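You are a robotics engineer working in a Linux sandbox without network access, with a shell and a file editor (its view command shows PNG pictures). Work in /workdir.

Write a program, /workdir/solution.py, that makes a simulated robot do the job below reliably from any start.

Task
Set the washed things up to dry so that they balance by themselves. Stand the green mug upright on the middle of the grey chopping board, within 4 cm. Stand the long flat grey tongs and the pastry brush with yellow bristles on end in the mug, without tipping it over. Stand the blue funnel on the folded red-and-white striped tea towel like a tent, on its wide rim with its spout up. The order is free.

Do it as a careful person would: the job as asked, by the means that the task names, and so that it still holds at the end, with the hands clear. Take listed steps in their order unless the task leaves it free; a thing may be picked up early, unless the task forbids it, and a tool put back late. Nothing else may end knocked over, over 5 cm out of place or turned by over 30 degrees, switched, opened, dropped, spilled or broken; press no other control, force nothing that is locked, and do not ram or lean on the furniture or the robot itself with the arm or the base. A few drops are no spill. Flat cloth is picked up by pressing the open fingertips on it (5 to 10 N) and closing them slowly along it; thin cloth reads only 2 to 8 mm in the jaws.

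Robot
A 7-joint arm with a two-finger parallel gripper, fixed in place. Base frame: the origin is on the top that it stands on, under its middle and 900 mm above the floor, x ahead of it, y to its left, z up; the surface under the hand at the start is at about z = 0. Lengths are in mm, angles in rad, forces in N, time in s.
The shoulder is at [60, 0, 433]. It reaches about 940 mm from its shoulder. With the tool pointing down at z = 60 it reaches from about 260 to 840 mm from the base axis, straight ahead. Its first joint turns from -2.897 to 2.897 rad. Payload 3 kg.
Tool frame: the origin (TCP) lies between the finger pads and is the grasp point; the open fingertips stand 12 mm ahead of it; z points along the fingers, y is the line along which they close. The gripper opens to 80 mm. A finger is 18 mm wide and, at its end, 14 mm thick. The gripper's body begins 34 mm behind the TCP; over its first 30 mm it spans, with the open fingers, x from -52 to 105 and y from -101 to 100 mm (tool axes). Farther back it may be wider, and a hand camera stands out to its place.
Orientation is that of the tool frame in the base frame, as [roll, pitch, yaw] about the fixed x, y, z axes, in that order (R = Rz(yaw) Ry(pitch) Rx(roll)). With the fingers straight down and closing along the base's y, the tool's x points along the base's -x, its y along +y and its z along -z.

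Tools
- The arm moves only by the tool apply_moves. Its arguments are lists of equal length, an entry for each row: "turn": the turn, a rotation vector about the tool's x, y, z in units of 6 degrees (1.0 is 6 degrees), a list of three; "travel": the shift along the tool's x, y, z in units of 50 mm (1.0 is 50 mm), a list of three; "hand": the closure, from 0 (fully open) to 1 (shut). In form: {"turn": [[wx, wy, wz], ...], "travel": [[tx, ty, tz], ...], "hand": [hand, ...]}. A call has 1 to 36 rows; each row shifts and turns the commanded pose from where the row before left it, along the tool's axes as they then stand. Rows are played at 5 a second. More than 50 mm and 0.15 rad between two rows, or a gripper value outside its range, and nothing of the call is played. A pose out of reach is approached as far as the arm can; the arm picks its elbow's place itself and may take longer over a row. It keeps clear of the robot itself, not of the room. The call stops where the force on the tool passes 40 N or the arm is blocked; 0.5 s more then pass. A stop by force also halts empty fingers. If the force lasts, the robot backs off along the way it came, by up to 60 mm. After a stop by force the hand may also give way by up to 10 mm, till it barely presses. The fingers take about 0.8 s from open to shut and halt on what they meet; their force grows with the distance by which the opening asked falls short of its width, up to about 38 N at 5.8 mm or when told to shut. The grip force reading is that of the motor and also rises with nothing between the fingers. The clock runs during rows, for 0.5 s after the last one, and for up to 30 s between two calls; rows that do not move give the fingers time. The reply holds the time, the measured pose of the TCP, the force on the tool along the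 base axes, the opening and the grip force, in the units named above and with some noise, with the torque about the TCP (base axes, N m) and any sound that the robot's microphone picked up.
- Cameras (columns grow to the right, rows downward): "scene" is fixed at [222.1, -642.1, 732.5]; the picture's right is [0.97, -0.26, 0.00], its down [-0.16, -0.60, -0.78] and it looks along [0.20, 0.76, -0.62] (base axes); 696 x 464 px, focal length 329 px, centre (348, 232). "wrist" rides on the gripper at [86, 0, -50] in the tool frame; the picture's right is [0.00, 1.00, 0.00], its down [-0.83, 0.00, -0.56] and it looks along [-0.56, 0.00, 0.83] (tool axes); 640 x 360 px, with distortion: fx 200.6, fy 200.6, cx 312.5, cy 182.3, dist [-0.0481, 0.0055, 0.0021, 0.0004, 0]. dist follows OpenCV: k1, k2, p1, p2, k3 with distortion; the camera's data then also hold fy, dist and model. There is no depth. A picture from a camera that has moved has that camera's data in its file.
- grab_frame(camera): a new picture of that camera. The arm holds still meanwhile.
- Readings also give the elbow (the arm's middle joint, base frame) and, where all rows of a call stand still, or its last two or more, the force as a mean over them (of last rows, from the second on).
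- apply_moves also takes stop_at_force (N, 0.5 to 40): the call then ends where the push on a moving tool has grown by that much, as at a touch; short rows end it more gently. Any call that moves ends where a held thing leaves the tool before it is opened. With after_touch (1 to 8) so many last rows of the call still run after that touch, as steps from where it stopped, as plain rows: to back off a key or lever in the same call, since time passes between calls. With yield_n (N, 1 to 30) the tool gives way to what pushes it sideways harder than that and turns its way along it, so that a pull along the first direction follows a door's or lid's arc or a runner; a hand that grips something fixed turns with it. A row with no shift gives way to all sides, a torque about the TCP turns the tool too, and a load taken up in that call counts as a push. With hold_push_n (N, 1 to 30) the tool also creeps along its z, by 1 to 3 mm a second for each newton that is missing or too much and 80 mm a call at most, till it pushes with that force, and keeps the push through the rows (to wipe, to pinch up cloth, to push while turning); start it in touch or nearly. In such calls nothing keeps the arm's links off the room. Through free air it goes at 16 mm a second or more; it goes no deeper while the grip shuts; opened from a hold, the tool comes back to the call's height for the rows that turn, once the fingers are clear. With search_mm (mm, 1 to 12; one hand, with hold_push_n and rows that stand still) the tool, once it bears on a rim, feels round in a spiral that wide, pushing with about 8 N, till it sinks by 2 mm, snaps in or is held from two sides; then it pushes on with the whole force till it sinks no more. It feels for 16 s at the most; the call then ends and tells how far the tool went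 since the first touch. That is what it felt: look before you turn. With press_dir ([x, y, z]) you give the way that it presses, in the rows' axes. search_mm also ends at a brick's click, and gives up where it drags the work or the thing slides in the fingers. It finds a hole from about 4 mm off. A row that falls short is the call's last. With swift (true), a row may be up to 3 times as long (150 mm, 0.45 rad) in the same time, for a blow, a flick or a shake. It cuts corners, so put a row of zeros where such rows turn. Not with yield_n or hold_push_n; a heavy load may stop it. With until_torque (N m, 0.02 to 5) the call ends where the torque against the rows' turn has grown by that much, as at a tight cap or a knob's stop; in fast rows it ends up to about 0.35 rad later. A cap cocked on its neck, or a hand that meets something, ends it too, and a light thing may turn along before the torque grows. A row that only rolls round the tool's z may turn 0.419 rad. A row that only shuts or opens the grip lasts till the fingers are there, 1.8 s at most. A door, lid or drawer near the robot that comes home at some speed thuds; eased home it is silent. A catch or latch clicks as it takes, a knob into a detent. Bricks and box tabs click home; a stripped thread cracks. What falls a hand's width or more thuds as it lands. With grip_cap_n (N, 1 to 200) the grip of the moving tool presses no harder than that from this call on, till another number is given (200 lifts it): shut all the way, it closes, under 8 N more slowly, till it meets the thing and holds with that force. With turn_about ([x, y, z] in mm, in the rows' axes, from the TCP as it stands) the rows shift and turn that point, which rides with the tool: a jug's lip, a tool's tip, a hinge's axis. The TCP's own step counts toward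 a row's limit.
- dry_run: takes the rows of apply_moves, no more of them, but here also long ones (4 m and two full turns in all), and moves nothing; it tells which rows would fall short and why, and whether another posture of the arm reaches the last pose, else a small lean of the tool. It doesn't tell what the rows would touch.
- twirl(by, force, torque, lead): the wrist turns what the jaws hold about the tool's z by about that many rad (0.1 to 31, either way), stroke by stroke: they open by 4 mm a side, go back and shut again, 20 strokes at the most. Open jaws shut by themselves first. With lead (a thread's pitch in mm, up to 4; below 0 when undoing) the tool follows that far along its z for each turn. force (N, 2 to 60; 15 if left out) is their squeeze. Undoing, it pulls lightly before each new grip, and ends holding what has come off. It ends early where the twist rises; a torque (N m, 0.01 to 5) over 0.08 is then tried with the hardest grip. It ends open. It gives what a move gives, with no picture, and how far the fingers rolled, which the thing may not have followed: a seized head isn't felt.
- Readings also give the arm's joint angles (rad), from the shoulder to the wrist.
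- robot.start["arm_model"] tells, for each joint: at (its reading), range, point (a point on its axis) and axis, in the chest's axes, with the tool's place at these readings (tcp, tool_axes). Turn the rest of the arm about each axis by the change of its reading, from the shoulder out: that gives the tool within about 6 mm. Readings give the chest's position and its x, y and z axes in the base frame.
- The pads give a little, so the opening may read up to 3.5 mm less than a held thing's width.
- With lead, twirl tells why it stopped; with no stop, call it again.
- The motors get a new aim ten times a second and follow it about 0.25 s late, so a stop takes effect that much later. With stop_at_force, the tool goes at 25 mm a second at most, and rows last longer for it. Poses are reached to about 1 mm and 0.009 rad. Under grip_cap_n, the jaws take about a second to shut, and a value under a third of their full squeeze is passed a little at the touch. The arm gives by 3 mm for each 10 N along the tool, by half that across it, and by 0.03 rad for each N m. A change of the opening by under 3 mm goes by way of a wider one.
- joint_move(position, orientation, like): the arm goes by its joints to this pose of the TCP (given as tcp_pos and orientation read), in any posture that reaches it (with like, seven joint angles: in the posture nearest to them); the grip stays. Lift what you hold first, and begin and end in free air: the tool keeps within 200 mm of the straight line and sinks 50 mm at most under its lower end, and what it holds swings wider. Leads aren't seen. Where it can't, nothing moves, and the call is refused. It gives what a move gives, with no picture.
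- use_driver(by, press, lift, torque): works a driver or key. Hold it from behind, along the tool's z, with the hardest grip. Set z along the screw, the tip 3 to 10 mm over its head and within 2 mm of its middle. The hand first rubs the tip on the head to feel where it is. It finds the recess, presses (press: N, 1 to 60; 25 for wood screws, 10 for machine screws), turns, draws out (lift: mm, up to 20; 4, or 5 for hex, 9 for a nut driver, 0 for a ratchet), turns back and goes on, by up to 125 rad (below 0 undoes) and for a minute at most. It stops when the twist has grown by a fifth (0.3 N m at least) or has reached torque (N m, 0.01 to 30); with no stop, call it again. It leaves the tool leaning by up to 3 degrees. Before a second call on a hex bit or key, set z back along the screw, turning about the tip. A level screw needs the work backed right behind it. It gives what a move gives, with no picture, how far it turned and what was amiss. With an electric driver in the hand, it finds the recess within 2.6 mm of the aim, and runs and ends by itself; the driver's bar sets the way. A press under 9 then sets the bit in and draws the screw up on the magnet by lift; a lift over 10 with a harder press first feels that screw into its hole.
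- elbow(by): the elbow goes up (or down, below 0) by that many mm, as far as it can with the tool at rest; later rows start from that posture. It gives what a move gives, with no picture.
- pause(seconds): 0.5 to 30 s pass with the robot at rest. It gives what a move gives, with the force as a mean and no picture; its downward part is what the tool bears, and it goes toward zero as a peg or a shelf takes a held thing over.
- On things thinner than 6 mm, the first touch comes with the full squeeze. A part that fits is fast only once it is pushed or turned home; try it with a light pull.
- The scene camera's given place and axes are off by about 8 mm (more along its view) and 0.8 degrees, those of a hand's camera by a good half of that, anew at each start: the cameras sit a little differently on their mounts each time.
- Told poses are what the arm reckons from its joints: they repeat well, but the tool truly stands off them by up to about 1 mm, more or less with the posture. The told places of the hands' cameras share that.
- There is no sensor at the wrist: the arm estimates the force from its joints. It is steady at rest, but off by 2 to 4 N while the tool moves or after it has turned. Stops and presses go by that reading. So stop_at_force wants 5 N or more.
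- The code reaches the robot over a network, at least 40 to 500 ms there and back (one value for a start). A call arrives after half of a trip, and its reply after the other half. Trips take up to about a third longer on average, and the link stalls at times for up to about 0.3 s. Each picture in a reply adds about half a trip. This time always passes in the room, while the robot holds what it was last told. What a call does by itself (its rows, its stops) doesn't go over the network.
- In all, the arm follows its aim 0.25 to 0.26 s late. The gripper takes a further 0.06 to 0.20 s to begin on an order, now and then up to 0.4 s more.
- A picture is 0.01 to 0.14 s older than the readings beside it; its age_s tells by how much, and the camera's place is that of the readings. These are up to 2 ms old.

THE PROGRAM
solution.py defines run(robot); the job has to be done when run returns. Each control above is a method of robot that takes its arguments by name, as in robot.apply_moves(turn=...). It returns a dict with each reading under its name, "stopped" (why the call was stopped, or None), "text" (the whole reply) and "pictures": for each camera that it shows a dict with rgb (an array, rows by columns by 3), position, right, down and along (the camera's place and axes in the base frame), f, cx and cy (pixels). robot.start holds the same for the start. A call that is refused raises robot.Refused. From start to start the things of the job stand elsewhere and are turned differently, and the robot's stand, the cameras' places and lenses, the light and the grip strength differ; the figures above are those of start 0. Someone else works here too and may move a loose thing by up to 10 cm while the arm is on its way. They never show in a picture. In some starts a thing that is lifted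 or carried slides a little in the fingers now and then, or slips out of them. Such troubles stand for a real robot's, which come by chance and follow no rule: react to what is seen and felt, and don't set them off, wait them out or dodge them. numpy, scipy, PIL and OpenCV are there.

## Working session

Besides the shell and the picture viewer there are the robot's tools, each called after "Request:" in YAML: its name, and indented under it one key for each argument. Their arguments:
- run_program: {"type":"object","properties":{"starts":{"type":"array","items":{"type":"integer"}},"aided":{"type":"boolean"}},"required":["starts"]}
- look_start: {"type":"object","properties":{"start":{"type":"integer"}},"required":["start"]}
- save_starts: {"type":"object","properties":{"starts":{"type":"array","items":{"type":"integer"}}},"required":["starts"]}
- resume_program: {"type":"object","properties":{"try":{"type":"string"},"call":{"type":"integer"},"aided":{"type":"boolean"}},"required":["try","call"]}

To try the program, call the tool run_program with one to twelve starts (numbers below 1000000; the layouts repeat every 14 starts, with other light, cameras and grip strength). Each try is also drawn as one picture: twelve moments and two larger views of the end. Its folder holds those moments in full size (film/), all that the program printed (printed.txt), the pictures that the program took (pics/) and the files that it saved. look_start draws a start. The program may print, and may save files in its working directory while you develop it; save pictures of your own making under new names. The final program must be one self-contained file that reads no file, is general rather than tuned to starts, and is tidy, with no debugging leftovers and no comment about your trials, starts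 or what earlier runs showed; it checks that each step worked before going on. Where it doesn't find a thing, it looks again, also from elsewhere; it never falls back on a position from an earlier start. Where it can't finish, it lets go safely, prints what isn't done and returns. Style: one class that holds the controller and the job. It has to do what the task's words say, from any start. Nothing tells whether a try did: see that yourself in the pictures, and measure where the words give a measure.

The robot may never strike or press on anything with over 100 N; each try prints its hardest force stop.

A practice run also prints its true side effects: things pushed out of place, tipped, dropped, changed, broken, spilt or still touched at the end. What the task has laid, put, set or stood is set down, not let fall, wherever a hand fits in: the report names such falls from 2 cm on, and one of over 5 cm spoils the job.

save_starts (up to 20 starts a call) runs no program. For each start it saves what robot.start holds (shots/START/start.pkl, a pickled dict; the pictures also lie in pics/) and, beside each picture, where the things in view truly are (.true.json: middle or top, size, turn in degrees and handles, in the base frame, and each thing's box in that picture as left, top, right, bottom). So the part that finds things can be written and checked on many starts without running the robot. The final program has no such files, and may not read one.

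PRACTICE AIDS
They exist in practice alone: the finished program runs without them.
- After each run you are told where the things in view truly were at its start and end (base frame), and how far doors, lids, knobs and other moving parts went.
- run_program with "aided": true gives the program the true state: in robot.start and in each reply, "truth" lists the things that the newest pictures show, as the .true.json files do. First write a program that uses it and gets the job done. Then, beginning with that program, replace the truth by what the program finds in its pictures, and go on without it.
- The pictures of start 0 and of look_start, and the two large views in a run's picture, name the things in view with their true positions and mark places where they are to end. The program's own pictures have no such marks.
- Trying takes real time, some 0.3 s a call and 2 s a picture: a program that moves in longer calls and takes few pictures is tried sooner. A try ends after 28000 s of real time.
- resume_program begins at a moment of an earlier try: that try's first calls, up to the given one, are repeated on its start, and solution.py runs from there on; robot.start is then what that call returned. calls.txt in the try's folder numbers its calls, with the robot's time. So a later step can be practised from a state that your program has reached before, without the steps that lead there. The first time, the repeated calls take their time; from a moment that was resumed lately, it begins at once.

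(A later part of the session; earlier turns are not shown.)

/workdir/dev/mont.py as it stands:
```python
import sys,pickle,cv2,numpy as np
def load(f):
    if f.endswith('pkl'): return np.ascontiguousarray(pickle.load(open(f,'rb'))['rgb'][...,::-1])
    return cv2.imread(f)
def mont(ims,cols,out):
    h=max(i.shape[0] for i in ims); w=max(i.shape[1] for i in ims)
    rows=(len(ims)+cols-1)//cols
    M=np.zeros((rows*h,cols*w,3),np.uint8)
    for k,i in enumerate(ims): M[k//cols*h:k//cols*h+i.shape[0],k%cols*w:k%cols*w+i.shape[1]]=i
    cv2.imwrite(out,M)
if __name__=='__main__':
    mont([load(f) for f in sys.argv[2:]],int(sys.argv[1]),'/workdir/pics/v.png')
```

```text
[10] tongs cost 1.4 at [5. 0. 5.] tilt 0.20 -> 0.97 wrist 0.6 -> -1.7 cpu 0.3
[10] brush cost 2.7 at [30.  0. 10.] tilt 0.50 -> 1.07 wrist 0.7 -> -3.4 cpu 0.5
[11] funnel cost 1.2 at [ 0.  0. 98.] tilt 0.50 -> 0.50 wrist -0.2 -> -0.3 cpu 0.2
[11] mug cost 2.9 at [ 18. -31.  81.] tilt 0.50 -> 0.50 wrist -0.5 -> -2.2 cpu 0.2
[11] tongs cost 1.0 at [5. 0. 5.] tilt 0.35 -> 0.82 wrist -1.0 -> -2.2 cpu 0.5
[11] brush cost 2.2 at [30.  0. 10.] tilt 0.50 -> 1.07 wrist -0.4 -> -1.2 cpu 0.4
[12] funnel cost 3.8 at [ 0.  0. 98.] tilt 0.50 -> 0.50 wrist -0.0 -> -0.2 cpu 0.2
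[12] mug cost 0.2 at [28. 23. 72.] tilt 0.00 -> 0.00 wrist -2.3 -> -2.1 cpu 0.5
[12] tongs cost 0.8 at [5. 0. 5.] tilt 0.20 -> 0.97 wrist -0.3 -> -0.0 cpu 0.4
[12] brush None 288
[12] brush cost 3.0 at [-5.  0. 10.] tilt 0.50 -> 0.50 wrist 0.7 -> 1.4 cpu 0.1
[12] brush cost 3.2 at [30.  0. 10.] tilt 0.35 -> 1.22 wrist -1.7 -> -1.8 cpu 0.4
[13] funnel cost 1.1 at [ 0.  0. 98.] tilt 0.50 -> 0.50 wrist -0.1 -> -0.3 cpu 0.2
[13] mug cost 2.0 at [-18.  31.  76.] tilt 0.35 -> 0.35 wrist -0.6 -> -1.9 cpu 0.3
[13] tongs cost 1.0 at [5. 0. 5.] tilt 0.20 -> 0.97 wrist -2.0 -> -1.3 cpu 0.5
[13] brush cost 4.5 at [30.  0.  9.] tilt 0.20 -> 1.37 wrist 1.0 -> -2.3 cpu 0.8
```

Request:
run_program:
  starts: [140,141,142,143,144,151]
  aided: true

```text
start 140: the program ran to its end; ended at 158 s after 97 calls; force stops 0; side effects: none; picture: runs/006_start140/film.png
truly, at the start (base frame, mm): mug middle [826.0, 96.0, 48.0], turned 165.0 degrees; grey chopping board top [554.0, 192.0, 8.0], turned 179.0 degrees; grey tongs middle [717.0, 366.0, 7.0], turned -15.0 degrees; mug top [843.0, 92.0, 7.0], turned 165.0 degrees; yellow pastry brush middle [275.0, 285.0, 5.0], turned 135.0 degrees; funnel middle [256.0, -77.0, 63.0], turned 90.0 degrees; folded tea towel middle [500.0, -230.0, 8.0], turned 180.0 degrees; grey chopping board middle [554.0, 192.0, 4.0], turned 179.0 degrees; steel bowl of chopped herbs middle [719.0, -241.0, 35.0], turned 180.0 degrees
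truly, at the end (base frame, mm): mug middle [536.0, 197.0, 56.0], turned 167.0 degrees; grey chopping board top [554.0, 192.0, 8.0], turned 179.0 degrees; grey tongs middle [577.0, 143.0, 144.0], turned 119.0 degrees; mug top [554.0, 193.0, 15.0], turned 167.0 degrees; yellow pastry brush middle [563.0, 225.0, 111.0], turned 97.0 degrees; funnel middle [501.0, -219.0, 79.0], turned 91.0 degrees; folded tea towel middle [500.0, -230.0, 8.0], turned 180.0 degrees; sprung leg of the tongs middle [571.0, 153.0, 154.0], turned to 3.7 degrees (shut 0.0, open 9.0); grey chopping board middle [554.0, 192.0, 4.0], turned 179.0 degrees
truly, parts that move: sprung leg of the tongs turns from 0 (shut) to 9 (open) degrees: -0 at the start, -0 to 3.8 on the way, 3.7 at the end; induction plate heat dial turns from 210 (shut) to 0 (open) degrees: 210 at the start, 210 to 210 on the way, 210 at the end; head of the pepper mill turns from 0 (shut) to 360 (open) degrees: 0 at the start, 0 to 0 on the way, 0 at the end
Everything is set up to dry.

start 141: the program ran to its end; ended at 167 s after 97 calls; force stops 0; side effects: none; picture: runs/006_start141/film.png
truly, at the start (base frame, mm): mug middle [680.0, 275.0, 48.0], turned -141.0 degrees; grey chopping board top [570.0, 40.0, 8.0], turned 180.0 degrees; grey tongs middle [614.0, 393.0, 7.0], turned 6.0 degrees; mug top [694.0, 286.0, 7.0], turned -141.0 degrees; yellow pastry brush middle [307.0, 411.0, 5.0], turned 77.0 degrees; funnel middle [297.0, 14.0, 63.0], turned -145.0 degrees; folded tea towel middle [550.0, -180.0, 8.0], turned 180.0 degrees; sprung leg of the tongs middle [611.0, 393.0, 13.0], turned to -0.0 degrees (shut 0.0, open 9.0); grey chopping board middle [570.0, 40.0, 4.0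], turned 180.0 degrees
truly, at the end (base frame, mm): mug middle [556.0, 28.0, 56.0], turned -143.0 degrees; grey chopping board top [570.0, 40.0, 8.0], turned 180.0 degrees; grey tongs middle [568.0, 91.0, 145.0], turned -94.0 degrees; mug top [570.0, 38.0, 15.0], turned -143.0 degrees; yellow pastry brush middle [561.0, -2.0, 116.0], turned -118.0 degrees; funnel middle [540.0, -183.0, 79.0], turned -167.0 degrees; folded tea towel middle [550.0, -180.0, 8.0], turned 180.0 degrees; sprung leg of the tongs middle [563.0, 79.0, 156.0], turned to 4.5 degrees (shut 0.0, open 9.0); grey chopping board middle [570.0, 40.0, 4.0], turned 180.0 degrees
truly, parts that move: sprung leg of the tongs turns from 0 (shut) to 9 (open) degrees: -0 at the start, -0 to 4.5 on the way, 4.5 at the end; induction plate heat dial turns from 210 (shut) to 0 (open) degrees: 210 at the start, 210 to 210 on the way, 210 at the end; head of the pepper mill turns from 0 (shut) to 360 (open) degrees: 0 at the start, 0 to 0 on the way, 0 at the end
Everything is set up to dry.

start 142: the program ran to its end; ended at 202 s after 103 calls; force stops 1, the hardest at 40 N; side effects: none; picture: runs/006_start142/film.png
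truly, at the start (base frame, mm): mug middle [583.0, 205.0, 48.0], turned -92.0 degrees; grey chopping board top [587.0, -57.0, 8.0], turned 3.0 degrees; grey tongs middle [834.0, 350.0, 7.0], turned 37.0 degrees; mug top [584.0, 223.0, 7.0], turned -92.0 degrees; yellow pastry brush middle [358.0, 169.0, 5.0], turned 138.0 degrees; funnel middle [275.0, -20.0, 63.0], turned 149.0 degrees; folded tea towel middle [550.0, -280.0, 8.0], turned 180.0 degrees
truly, at the end (base frame, mm): mug middle [582.0, -75.0, 56.0], turned -107.0 degrees; grey tongs middle [576.0, -5.0, 144.0], turned -76.0 degrees; yellow pastry brush middle [584.0, -91.0, 111.0], turned -79.0 degrees; funnel middle [544.0, -272.0, 79.0], turned 127.0 degrees; folded tea towel middle [550.0, -280.0, 8.0], turned 180.0 degrees; sprung leg of the tongs middle [579.0, -16.0, 155.0], turned to 4.0 degrees (shut 0.0, open 9.0); grey chopping board middle [587.0, -57.0, 4.0], turned 3.0 degrees
truly, parts that move: sprung leg of the tongs turns from 0 (shut) to 9 (open) degrees: -0 at the start, -0 to 4.1 on the way, 4 at the end; induction plate heat dial turns from 210 (shut) to 0 (open) degrees: 210 at the start, 210 to 210 on the way, 210 at the end; head of the pepper mill turns from 0 (shut) to 360 (open) degrees: 0 at the start, 0 to 0 on the way, 0 at the end
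Trying again: the mug isn't where it was seen.
Everything is set up to dry.

start 143: the program ran to its end; ended at 203 s after 131 calls; force stops 0; side effects: none; picture: runs/006_start143/film.png
truly, at the start (base frame, mm): mug middle [673.0, 280.0, 48.0], turned 89.0 degrees; grey chopping board top [570.0, 40.0, 8.0], turned -180.0 degrees; grey tongs middle [431.0, 429.0, 7.0], turned -167.0 degrees; mug top [673.0, 262.0, 7.0], turned 89.0 degrees; yellow pastry brush middle [356.0, 282.0, 5.0], turned -170.0 degrees; funnel middle [298.0, -26.0, 63.0], turned 62.0 degrees; folded tea towel middle [550.0, -180.0, 8.0], turned 180.0 degrees; sprung leg of the tongs middle [434.0, 429.0, 13.0], turned to -0.0 degrees (shut 0.0, open 9.0)
truly, at the end (base frame, mm): mug middle [577.0, 55.0, 56.0], turned 66.0 degrees; grey chopping board top [570.0, 40.0, 8.0], turned -180.0 degrees; grey tongs middle [531.0, 0.0, 145.0], turned -135.0 degrees; mug top [570.0, 39.0, 15.0], turned 66.0 degrees; yellow pastry brush middle [604.0, 39.0, 115.0], turned 36.0 degrees; funnel middle [558.0, -173.0, 79.0], turned 39.0 degrees; folded tea towel middle [550.0, -180.0, 8.0], turned 180.0 degrees; sprung leg of the tongs middle [536.0, 5.0, 146.0], turned to -0.0 degrees (shut 0.0, open 9.0); grey chopping board middle [570.0, 40.0, 4.0], turned -180.0 degrees
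truly, parts that move: sprung leg of the tongs turns from 0 (shut) to 9 (open) degrees: -0 at the start, -0 to -0 on the way, -0 at the end; induction plate heat dial turns from 210 (shut) to 0 (open) degrees: 210 at the start, 210 to 210 on the way, 210 at the end; head of the pepper mill turns from 0 (shut) to 360 (open) degrees: 0 at the start, 0 to 0 on the way, 0 at the end; second drawer slides from 0 (shut) to 495 (open) mm: 0 at the start, 0 to 0 on the way, 0 at the end
Trying again: the mug isn't where it was seen.
Everything is set up to dry.

start 144: the program ran to its end; ended at 197 s after 128 calls; force stops 0; side effects: none; picture: runs/006_start144/film.png
truly, at the start (base frame, mm): mug middle [736.0, -263.0, 48.0], turned 174.0 degrees; grey chopping board top [431.0, -375.0, 8.0], turned 135.0 degrees; grey tongs middle [547.0, -79.0, 7.0], turned 136.0 degrees; mug top [754.0, -264.0, 7.0], turned 174.0 degrees; yellow pastry brush middle [415.0, 145.0, 5.0], turned 56.0 degrees; funnel middle [209.0, -137.0, 63.0], turned 55.0 degrees; folded tea towel middle [262.0, -516.0, 8.0], turned 135.0 degrees; sprung leg of the tongs middle [549.0, -82.0, 13.0], turned to -0.0 degrees (shut 0.0, open 9.0); grey chopping board middle [431.0, -375.0, 4.0], turned 135.0 degrees
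truly, at the end (base frame, mm): mug middle [415.0, -366.0, 56.0], turned 150.0 degrees; grey tongs middle [479.0, -350.0, 144.0], turned -149.0 degrees; yellow pastry brush middle [401.0, -397.0, 112.0], turned -118.0 degrees; funnel middle [270.0, -510.0, 79.0], turned 33.0 degrees; folded tea towel middle [262.0, -516.0, 8.0], turned 135.0 degrees; sprung leg of the tongs middle [473.0, -355.0, 153.0], turned to 2.2 degrees (shut 0.0, open 9.0); grey chopping board middle [431.0, -375.0, 4.0], turned 135.0 degrees
truly, parts that move: sprung leg of the tongs turns from 0 (shut) to 9 (open) degrees: -0 at the start, -0 to 3.6 on the way, 2.2 at the end; induction plate heat dial turns from 210 (shut) to 0 (open) degrees: 210 at the start, 210 to 210 on the way, 210 at the end; head of the pepper mill turns from 0 (shut) to 360 (open) degrees: 0 at the start, 0 to 0 on the way, 0 at the end
Trying again: the funnel isn't where it was seen.
Trying again: the brush left the fingers.
Trying again: the brush left the fingers.
Everything is set up to dry.

start 151: the program ran to its end; ended at 169 s after 103 calls; force stops 0; side effects: none; picture: runs/006_start151/film.png
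truly, at the start (base frame, mm): mug middle [820.0, 369.0, 48.0], turned -152.0 degrees; grey chopping board top [570.0, 40.0, 8.0], turned -180.0 degrees; grey tongs middle [525.0, 375.0, 7.0], turned 98.0 degrees; mug top [836.0, 377.0, 7.0], turned -152.0 degrees; yellow pastry brush middle [248.0, 280.0, 5.0], turned 83.0 degrees; funnel middle [334.0, -59.0, 63.0], turned 95.0 degrees; folded tea towel middle [550.0, -180.0, 8.0], turned 180.0 degrees; sprung leg of the tongs middle [524.0, 371.0, 13.0], turned to -0.0 degrees (shut 0.0, open 9.0)
truly, at the end (base frame, mm): mug middle [553.0, 44.0, 56.0], turned 157.0 degrees; grey chopping board top [570.0, 40.0, 8.0], turned 180.0 degrees; grey tongs middle [569.0, -18.0, 144.0], turned 88.0 degrees; mug top [570.0, 36.0, 15.0], turned 157.0 degrees; yellow pastry brush middle [601.0, 48.0, 114.0], turned 53.0 degrees; funnel middle [549.0, -171.0, 79.0], turned 96.0 degrees; folded tea towel middle [550.0, -180.0, 8.0], turned -180.0 degrees; sprung leg of the tongs middle [568.0, -6.0, 155.0], turned to 4.0 degrees (shut 0.0, open 9.0); grey chopping board middle [570.0, 40.0, 4.0], turned 180.0 degrees; steel bowl of chopped herbs middle [769.0, -190.0, 35.0], turned 180.0 degrees; lemon middle [410.0, -303.0, 28.0]; lemon middle [349.0, -270.0, 28.0]; lid middle [650.0, -500.0, 282.0], turned -180.0 degrees
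truly, parts that move: sprung leg of the tongs turns from 0 (shut) to 9 (open) degrees: -0 at the start, -0 to 4.2 on the way, 4 at the end; induction plate heat dial turns from 210 (shut) to 0 (open) degrees: 210 at the start, 210 to 210 on the way, 210 at the end; head of the pepper mill turns from 0 (shut) to 360 (open) degrees: 0 at the start, 0 to 0 on the way, 0 at the end
Trying again: the mug isn't where it was seen.
Everything is set up to dry.
```

```bash
cd /workdir; for s in 142 144; do echo == $s; grep -v -e 'seen mug' -e 'seen tongs' -e 'seen brush' runs/006_start$s/log.txt | sed 's/ axis.*cpu/ cpu/' | cut -c1-170 | grep -v -e 'held funnel' -e 'release' -e 'plan funnel'; done; for s in 140 141 143 151; do grep -h -e 'held [bt]' -e 'joint_move' runs/006_start$s/log.txt | cut -d']' -f2-; done; grep -h release runs/006*/log.txt | awk '{printf "%s %s, ",$4,$6}'
```

```text
== 142
[32 60s]   seen funnel [ 550. -280.   16.] [-0.6  0.8  0. ] q 0.00 done true [544, -272, 79] 127 0 [17, 142]
[32 60s] plan mug cost 0.0 at [28. 23. 72.] tilt 0.00 -> 0.00 wrist -0.3 -> -0.4 cpu 0.5
[34 64s] TROUBLE RuntimeError("the mug isn't where it was seen") [606. 194. 143.] gap 37.7 q [ 0.37  0.58 -0.03  2.08  0.03  0.49 -0.34]
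[38 70s] plan mug cost -0.0 at [28. 23. 72.] tilt 0.00 -> 0.00 wrist -0.6 -> -0.6 cpu 0.5
[45 82s]   held mug gap 4.4 model [615. 152.  77.] -84 0 true [615, 153, 77] -84 1 [28, 125]
[46 82s] plan mug cost 0.1 at [28. 23. 73.] tilt 0.01 -> 0.00 wrist -0.6 -> -0.6 cpu 0.0
[48 87s]   held mug gap 4.4 model [582. -74.  84.] -106 0 true [583, -74, 84] -107 1 [35, 133]
[59 105s] plan tongs cost 4.1 at [-30.   0.   6.] tilt 0.50 -> 0.67 wrist -3.4 -> -1.9 cpu 0.1
[67 123s]   held tongs gap 15.6 model [834. 350.  37.] 37 0 true [834, 349, 37] 37 3 [28, 45]
[68 123s] plan tongs cost 0.6 at [-30.   0.   9.] tilt 0.50 -> 0.67 wrist -3.4 -> -1.9 cpu 0.0
[70 130s]   held tongs gap 15.5 model [573.   3. 267.] -75 67 true [572, 6, 265] -75 67 [122, 408]
[81 154s] plan brush cost 3.4 at [30.  0. 10.] tilt 0.50 -> 1.08 wrist -1.8 -> -0.6 cpu 0.4
[85 165s] apply_moves stopped in row 11: the force on the tool passed its limit at 40 N (the readings are from after the stop); the commanded pose is now the measured one
[89 170s]   held brush gap 13.8 model [358. 169.  34.] 138 0 true [358, 170, 34] 139 1 [27, 42]
[90 170s] plan brush cost 2.3 at [29. -0. 11.] tilt 0.50 -> 1.08 wrist -1.8 -> -0.6 cpu 0.1
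[92 178s]   held brush gap 13.8 model [585. -92. 235.] -61 90 true [585, -91, 235] -62 91 [123, 348]
[103 201s] END {'funnel': True, 'mug': True, 'tongs': True, 'brush': True}
== 144
[13 22s] TROUBLE RuntimeError("the funnel isn't where it was seen") [ 217. -158.  162.] gap 46.0 q [-0.2   0.02 -0.58  2.93  0.03  0.69 -0.02]
[17 26s]   seen funnel [ 235. -233.    0.] [0.52 0.86 0.  ] q 0.00  true [240, -224, 63] 59 0 [0, 125]
[38 54s]   seen funnel [ 262. -515.   16.] [0.84 0.54 0.  ] q 0.00 done true [270, -510, 79] 33 0 [17, 142]
[38 54s] plan mug cost 0.2 at [ 28. -23.  72.] tilt 0.00 -> 0.00 wrist -1.1 -> -1.1 cpu 0.4
[45 65s]   held mug gap 4.2 model [ 736. -264.   77.] 174 0 true [736, -263, 77] 173 2 [27, 126]
[46 65s] plan mug cost 0.2 at [ 28. -23.  73.] tilt 0.01 -> 0.00 wrist -1.1 -> -1.1 cpu 0.0
[48 69s]   held mug gap 4.2 model [ 414. -366.   83.] 152 0 true [414, -365, 83] 150 1 [34, 132]
[59 83s] plan tongs cost 1.6 at [-10.   0.   5.] tilt 0.35 -> 0.82 wrist 0.6 -> -1.2 cpu 0.5
[67 95s]   held tongs gap 16.0 model [547. -79.  38.] 136 0 true [547, -79, 38] 136 3 [29, 46]
[68 95s] plan tongs cost 1.3 at [-10.   0.   7.] tilt 0.35 -> 0.82 wrist 0.6 -> -1.2 cpu 0.0
[70 99s]   held tongs gap 16.0 model [ 488. -343.  266.] -151 67 true [488, -343, 266] -150 66 [124, 408]
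[81 119s] plan brush cost 2.2 at [30.  0. 10.] tilt 0.50 -> 1.08 wrist -0.5 -> -2.8 cpu 0.4
[88 131s] TROUBLE RuntimeError('the brush left the fingers') [432. 169.  46.] gap 0.0 q [ 0.12  0.72  0.32  2.23 -0.68  0.8   0.05]
[92 136s] plan brush cost 2.2 at [30.  0. 10.] tilt 0.50 -> 1.08 wrist -0.5 -> -2.8 cpu 0.5
[100 148s]   held brush gap 14.1 model [409. 141.  36.] 54 0 true [409, 141, 36] 54 1 [28, 43]
[101 148s] plan brush cost 2.0 at [31. -0. 10.] tilt 0.50 -> 1.08 wrist -0.5 -> -2.8 cpu 0.1
[102 151s] apply_moves stopped in row 7: the held thing left the tool; the commanded pose is now the measured one
[102 151s] TROUBLE RuntimeError('the brush left the fingers') [478.  62.  93.] gap 0.0 q [-0.32  0.67  0.45  2.19 -0.44  0.95 -0.68]
[106 155s] plan brush cost 2.2 at [30.  0. 10.] tilt 0.50 -> 1.08 wrist -0.6 -> -2.8 cpu 0.4
[114 168s]   held brush gap 14.3 model [415. 136.  36.] 56 0 true [415, 135, 35] 56 1 [28, 43]
[115 168s] plan brush cost 2.0 at [31. -0. 10.] tilt 0.49 -> 1.08 wrist -0.6 -> -2.8 cpu 0.1
[117 175s]   held brush gap 14.3 model [ 391. -364.  236.] -168 90 true [391, -365, 236] -165 90 [124, 348]
[128 197s] END {'funnel': True, 'mug': True, 'tongs': True, 'brush': True}
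   held tongs gap 16.3 model [717. 366.  37.] -15 0 true [717, 367, 37] -15 4 [28, 45]
   held tongs gap 16.3 model [587. 135. 267.] 120 67 true [587, 137, 266] 122 67 [123, 408]
   held brush gap 14.1 model [275. 285.  35.] 135 0 true [276, 285, 36] 135 1 [28, 43]
   held brush gap 14.4 model [556. 228. 235.] 120 90 true [557, 229, 234] 117 91 [121, 346]
   held tongs gap 16.0 model [614. 393.  37.] 6 0 true [614, 391, 36] 6 0 [29, 44]
   held tongs gap 16.0 model [571. 103. 266.] -90 67 true [572, 102, 266] -89 67 [123, 408]
   held brush gap 14.0 model [307. 410.  36.] 77 0 true [308, 410, 36] 77 1 [28, 44]
   held brush gap 14.0 model [582.   8. 233.] -106 90 true [582, 7, 233] -101 91 [120, 345]
   held tongs gap 16.2 model [431. 428.  37.] -167 0 true [431, 428, 36] -167 1 [28, 44]
   held tongs gap 16.2 model [538. -16. 268.] -120 67 true [537, -18, 268] -121 68 [125, 412]
   held brush gap 14.5 model [356. 282.  35.] -170 0 true [356, 283, 35] -170 1 [28, 43]
   held brush gap 14.5 model [598.  34. 236.] 46 90 true [599, 33, 237] 39 91 [125, 349]
   held brush gap 14.0 model [663. -51.  44.] -2 0 true [663, -51, 44] -2 5 [28, 60]
   held brush gap 14.0 model [598.  33. 236.] 44 90 true [598, 32, 235] 87 85 [123, 348]
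   held brush gap 14.0 model [619.  44. 232.] 30 90 true [619, 43, 231] 48 85 [119, 342]
   held tongs gap 16.1 model [525. 375.  37.] 98 0 true [525, 375, 37] 98 1 [29, 45]
   held tongs gap 16.1 model [569. -28. 267.] 90 67 true [569, -29, 267] 90 67 [125, 410]
   held brush gap 14.3 model [247. 280.  35.] 83 0 true [248, 280, 36] 83 1 [28, 43]
   held brush gap 14.3 model [591.  68. 233.] 90 90 true [591, 68, 233] 85 91 [120, 345]
funnel 16.7, mug 8.0, tongs 16.1, brush 16.8, funnel 17.0, mug 8.5, tongs 15.1, brush 15.2, funnel 16.6, mug 8.6, tongs 17.0, brush 14.7, funnel 16.2, mug 9.2, tongs 13.5, brush 14.0, brush 16.1, funnel 16.9, mug 9.0, tongs 14.6, brush 15.4, funnel 16.8, mug 9.5, tongs 14.6, brush 15.2, 
```

View /workdir/runs/006_start142/film.png

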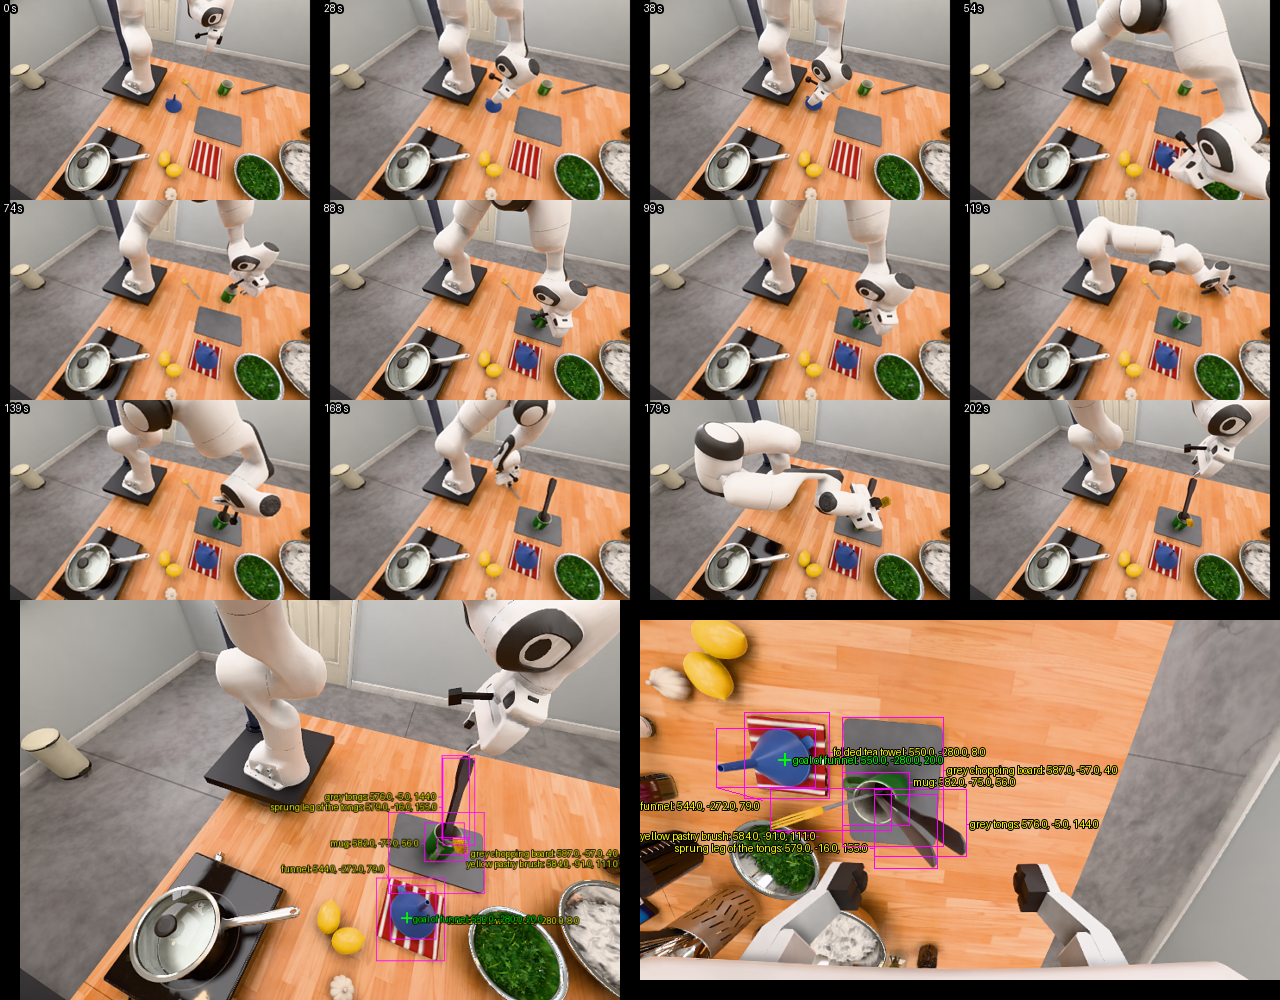

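```bash
cd /workdir; cat > dev/calls.py <<'EOF'
import sys,pickle,numpy as np
r=pickle.load(open(sys.argv[1]+'/rec.pkl','rb'))
for i in range(int(sys.argv[2]),int(sys.argv[3])+1):
    k,kw,rep,T=r['log'][i-1]
    if k=='grab_frame': print(i,k,kw); continue
    print(i,k[:5],len(kw.get('travel',[])),np.sum(kw.get('travel',[[0,0,0]]),0).round(2)*50,kw.get('stop_at_force',''),rep['clock'],rep['tcp_pos'],rep['force'],rep['finger_gap'],rep['grasp_force'],(rep['stopped'] or '')[8:50],[v for a,v in rep.items() if 'sound' in a or 'short' in a or 'hear' in a], np.round(rep['joint angles'],2) if len(sys.argv)>4 else '')
EOF
python3 dev/calls.py runs/006_start142 84 88 q; python3 dev/calls.py runs/006_start144 84 88;  python3 dev/calls.py runs/006_start144 95 102; python3 dev/calls.py runs/006_start144 109 113; python3 - <<'EOF'
import pickle,glob
keys={}
for f in glob.glob('/workdir/runs/006*/rec.pkl'):
    r=pickle.load(open(f,'rb'))
    for k,kw,rep,T in r['log']:
        for a,v in rep.items(): keys[a]=str(v)[:90] if a!='pictures' else ''
    print(f[-16:-8],[ (rep['force'][2] if rep['stopped'] else '-') for k,kw,rep,T in r['log'] if 'stop_at_force' in kw])
print(list(keys.items())[12:])
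EOF
```

```text
84 apply 5 [-47.   -0.   83.5]  162.4 [325.6, 196.6, 35.7] [-3.3, -0.4, -0.5] 47.4 0.1  [] [ 0.07  0.72  0.55  2.56 -1.84  0.86 -0.08]
85 apply 11 [-1. -1. 28.] 6 165.4 [337.2, 189.3, 15.0] [0.8, 0.2, -0.8] 47.4 0.0 in row 11: the force on the tool passed it [] [ 0.05  0.79  0.52  2.51 -1.9   0.87 -0.07]
86 apply 2 [ 0.  -0.  -0.5]  166.7 [337.1, 189.3, 15.0] [0.6, 0.0, -0.7] 47.4 0.1  [] [ 0.05  0.79  0.52  2.51 -1.9   0.87 -0.07]
87 apply 2 [0 0 0]  168.5 [336.7, 189.4, 15.9] [0.8, 0.0, -0.5] 13.8 42.0  [] [ 0.05  0.79  0.52  2.52 -1.9   0.87 -0.07]
88 apply 4 [ 14.5  -0.  -26.5]  170.2 [336.4, 189.2, 45.3] [1.0, 0.7, -1.3] 13.8 41.9  [] [ 0.03  0.69  0.56  2.57 -1.84  0.84 -0.11]
84 apply 5 [-45.   -0.5  83. ]  124.5 [438.3, 179.0, 36.2] [-2.2, -0.9, 2.1] 47.9 0.1  [] 
85 apply 11 [-2.5  0.  27.5] 6 127.3 [432.4, 169.4, 15.2] [0.0, 0.6, 0.3] 47.9 0.1 in row 11: the force on the tool changed b [] 
86 apply 2 [ 0.   0.  -0.5]  128.3 [432.4, 169.4, 15.4] [-0.4, 0.2, 0.7] 47.9 0.1  [] 
87 apply 2 [0 0 0]  129.7 [432.3, 169.7, 15.4] [0.1, -0.4, 0.2] 14.3 37.8  [] 
88 apply 4 [ 14.5   0.  -26.5]  131.2 [431.5, 169.4, 45.8] [-0.5, 1.2, -3.3] 0.0 13.8  ['thud'] 
95 apply 5 [-44.5   1.   83.5]  141.3 [432.5, 174.6, 37.2] [1.6, -2.1, -1.3] 48.1 0.0  [] 
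96 apply 11 [-2.5  0.  28.5] 6 144.2 [426.7, 165.3, 14.9] [1.0, 3.1, 2.3] 48.1 0.0 in row 11: the force on the tool changed b [] 
97 apply 2 [ 0.   0.  -0.5]  145.2 [426.7, 165.2, 14.9] [1.2, 3.0, 1.9] 48.1 0.0  [] 
98 apply 2 [0 0 0]  146.6 [426.7, 165.3, 15.0] [0.8, 2.0, 1.5] 14.1 37.5  [] 
99 apply 4 [ 14.5   0.  -26.5]  148.1 [426.8, 165.5, 45.5] [0.2, 1.6, -2.2] 14.1 38.0  [] 
100 grab_frame {'camera': 'wrist'}
101 grab_frame {'camera': 'scene'}
102 apply 29 [ 438.5  148.5 -322. ]  150.8 [477.7, 61.5, 92.7] [-1.1, 2.2, 0.1] 0.0 28.6 in row 7: the held thing left the tool; th [] 
109 apply 5 [-45.  -1.  83.]  161.2 [437.7, 169.7, 36.7] [-0.1, 3.1, 1.6] 47.9 0.0  [] 
110 apply 11 [-3. -0. 28.] 6 164.1 [431.9, 161.5, 15.1] [0.1, 1.0, -0.3] 47.9 0.1 in row 11: the force on the tool changed b [] 
111 apply 2 [ 0.   0.  -0.5]  165.1 [431.8, 161.5, 15.1] [0.5, 0.9, -0.2] 47.9 0.1  [] 
112 apply 2 [0 0 0]  166.5 [431.7, 161.6, 15.2] [0.1, 0.9, 0.5] 14.3 37.8  [] 
113 apply 4 [ 14.    0.  -26.5]  167.9 [432.3, 161.4, 45.8] [-1.0, 0.2, -1.9] 14.3 38.0  [] 
start141 ['-', -0.6, '-', -0.2, 0.3, 0.7, 1.3, 0.9]
start151 ['-', 0.6, '-', -2.2, 0.0, -0.3, -0.6, 1.1]
start143 ['-', -1.4, '-', -1.3, 0.7, -1.5, 0.4, 0.7, 1.4, 1.7, 0.3]
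start142 ['-', -0.3, '-', -1.7, -0.3, 1.5, -0.8, -1.1]
start140 ['-', 2.8, '-', -1.5, 1.4, 1.0, 0.7, -0.5]
start144 ['-', 0.1, '-', -2.2, 0.9, 0.7, 0.3, 2.3, -0.3, 2.5]
[('chest axes', '[[1.0, 0.0001, 0.0], [-0.0001, 1.0, 0.0], [0.0, 0.0, 1.0]]'), ('pictures', ''), ('taken', ''), ('mean force', '[1.27, 1.2, 0.75]'), ('stopped in row 10', 'the force on the tool changed by as much as was asked; the commanded pose now lies on the '), ('stopped in row 31', 'the force on the tool changed by as much as was asked; the commanded pose now lies on the '), ('stopped in row 11', 'the force on the tool changed by as much as was asked; the commanded pose now lies on the '), ('stopped in row 30', 'the force on the tool changed by as much as was asked; the commanded pose now lies on the '), ('out of reach, approached as far as the arm can', 'row 3 (row 3: the arm is stretched; short by 7.0 mm and 0.0 rad)'), ('stopped in row 9', 'the force on the tool changed by as much as was asked; the commanded pose now lies on the '), ('heard', 'thud'), ('stopped in row 12', 'the force on the tool changed by as much as was asked; the commanded pose now lies on the '), ('stopped in row 8', 'the force on the tool changed by as much as was asked; the commanded pose now lies on the '), ('stops so far', '1, the hardest at 40 N'), ('stopped in row 32', 'the force on the tool changed by as much as was asked; the commanded pose now lies on the '), ('stopped in row 7', 'the held thing left the tool; the commanded pose is now the measured one')]
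```

```bash
cd /workdir; grep -v -e 'seen mug' -e 'seen tongs' runs/006_start143/log.txt | sed 's/ axis.*cpu/ cpu/' | cut -c1-150 | tail -16; python3 - <<'EOF'
import pickle,glob,sys
sys.path.insert(0,'dev')
from mont import *
for f in glob.glob('/workdir/runs/006*/rec.pkl'):
    r=pickle.load(open(f,'rb'))
    for i,(k,kw,rep,T) in enumerate(r['log']):
        for a,v in rep.items():
            if 'reach' in a: print(f[-16:-8],i+1,v,rep['tcp_pos'],rep['joint angles'])
r=pickle.load(open('runs/006_start140/rec.pkl','rb'))
ims=[cv2.resize(rep['pictures']['wrist']['rgb'][...,::-1],(320,180),interpolation=cv2.INTER_AREA) for k,kw,rep,T in r['log'] if kw.get('camera')=='wrist']
mont(ims,5,'pics/v.png')
EOF
```

```text
[81 116s]   seen brush [356. 282.   5.] [-0.98 -0.17  0.  ] q 0.00  true [356, 282, 5] -170 1 [-3, 13]
[81 116s] plan brush cost 5.4 at [30.  0.  9.] tilt 0.18 -> 1.39 wrist -2.5 -> -2.2 cpu 1.9
[89 132s]   held brush gap 14.5 model [356. 282.  35.] -170 0 true [356, 283, 35] -170 1 [28, 43]
[90 132s] plan brush cost 3.7 at [30.  0.  9.] tilt 0.18 -> 1.39 wrist -2.5 -> -2.2 cpu 0.2
[92 138s]   held brush gap 14.5 model [598.  34. 236.] 46 90 true [599, 33, 237] 39 91 [125, 349]
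[95 146s] release brush lowest 14.0 q [-0.59  1.32  0.62  1.15  0.2   1.94 -2.31]
[103 158s]   seen brush [664. -51.  15.] [ 1.   -0.03  0.  ] q 0.00  true [664, -51, 15] -2 5 [-1, 31]
[103 158s] plan brush cost 1.5 at [30.  0. 10.] tilt 0.50 -> 1.07 wrist -0.0 -> -2.3 cpu 0.4
[111 170s]   held brush gap 14.0 model [663. -51.  44.] -2 0 true [663, -51, 44] -2 5 [28, 60]
[112 170s] plan brush cost 1.3 at [31.  0.  9.] tilt 0.50 -> 1.07 wrist -0.0 -> -2.3 cpu 0.0
[114 176s]   held brush gap 14.0 model [598.  33. 236.] 44 90 true [598, 32, 235] 87 85 [123, 348]
[118 180s] plan brush cost 1.4 at [31.  0.  9.] tilt 1.07 -> 1.10 wrist -2.2 -> -1.9 cpu 0.1
[120 183s]   held brush gap 14.0 model [619.  44. 232.] 30 90 true [619, 43, 231] 48 85 [119, 342]
[123 191s] release brush lowest 16.1 q [-0.81  1.19  0.81  1.5  -0.02  1.52 -1.95]
[131 203s]   seen brush [604.  39. 115.] [0.25 0.18 0.95] q 0.00 done true [604, 39, 115] 36 72 [9, 221]
[131 203s] END {'funnel': True, 'mug': True, 'tongs': True, 'brush': True}
start141 93 row 6 (row 6: the arm is stretched; short by 3.0 mm and 0.0 rad) [645.1, -3.8, 182.6] [-0.353, 1.504, 0.848, 0.518, -0.403, 2.285, -2.829]
start151 99 row 4 (row 4: the arm is stretched; short by 7.0 mm and 0.0 rad) [629.7, 59.0, 170.6] [0.166, 1.459, -0.227, 0.436, 0.183, 2.335, -2.979]
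start143 99 row 6 (row 6: the arm is stretched; short by 11.0 mm and 0.0 rad) [637.4, -12.5, 163.4] [-0.442, 1.613, 0.661, 0.471, 0.159, 2.286, -2.227]
start140 93 row 3 (row 3: the arm is stretched; short by 7.0 mm and 0.0 rad) [587.1, 233.6, 165.4] [0.401, 1.477, 0.305, 0.428, -0.431, 2.33, -3.035]
```

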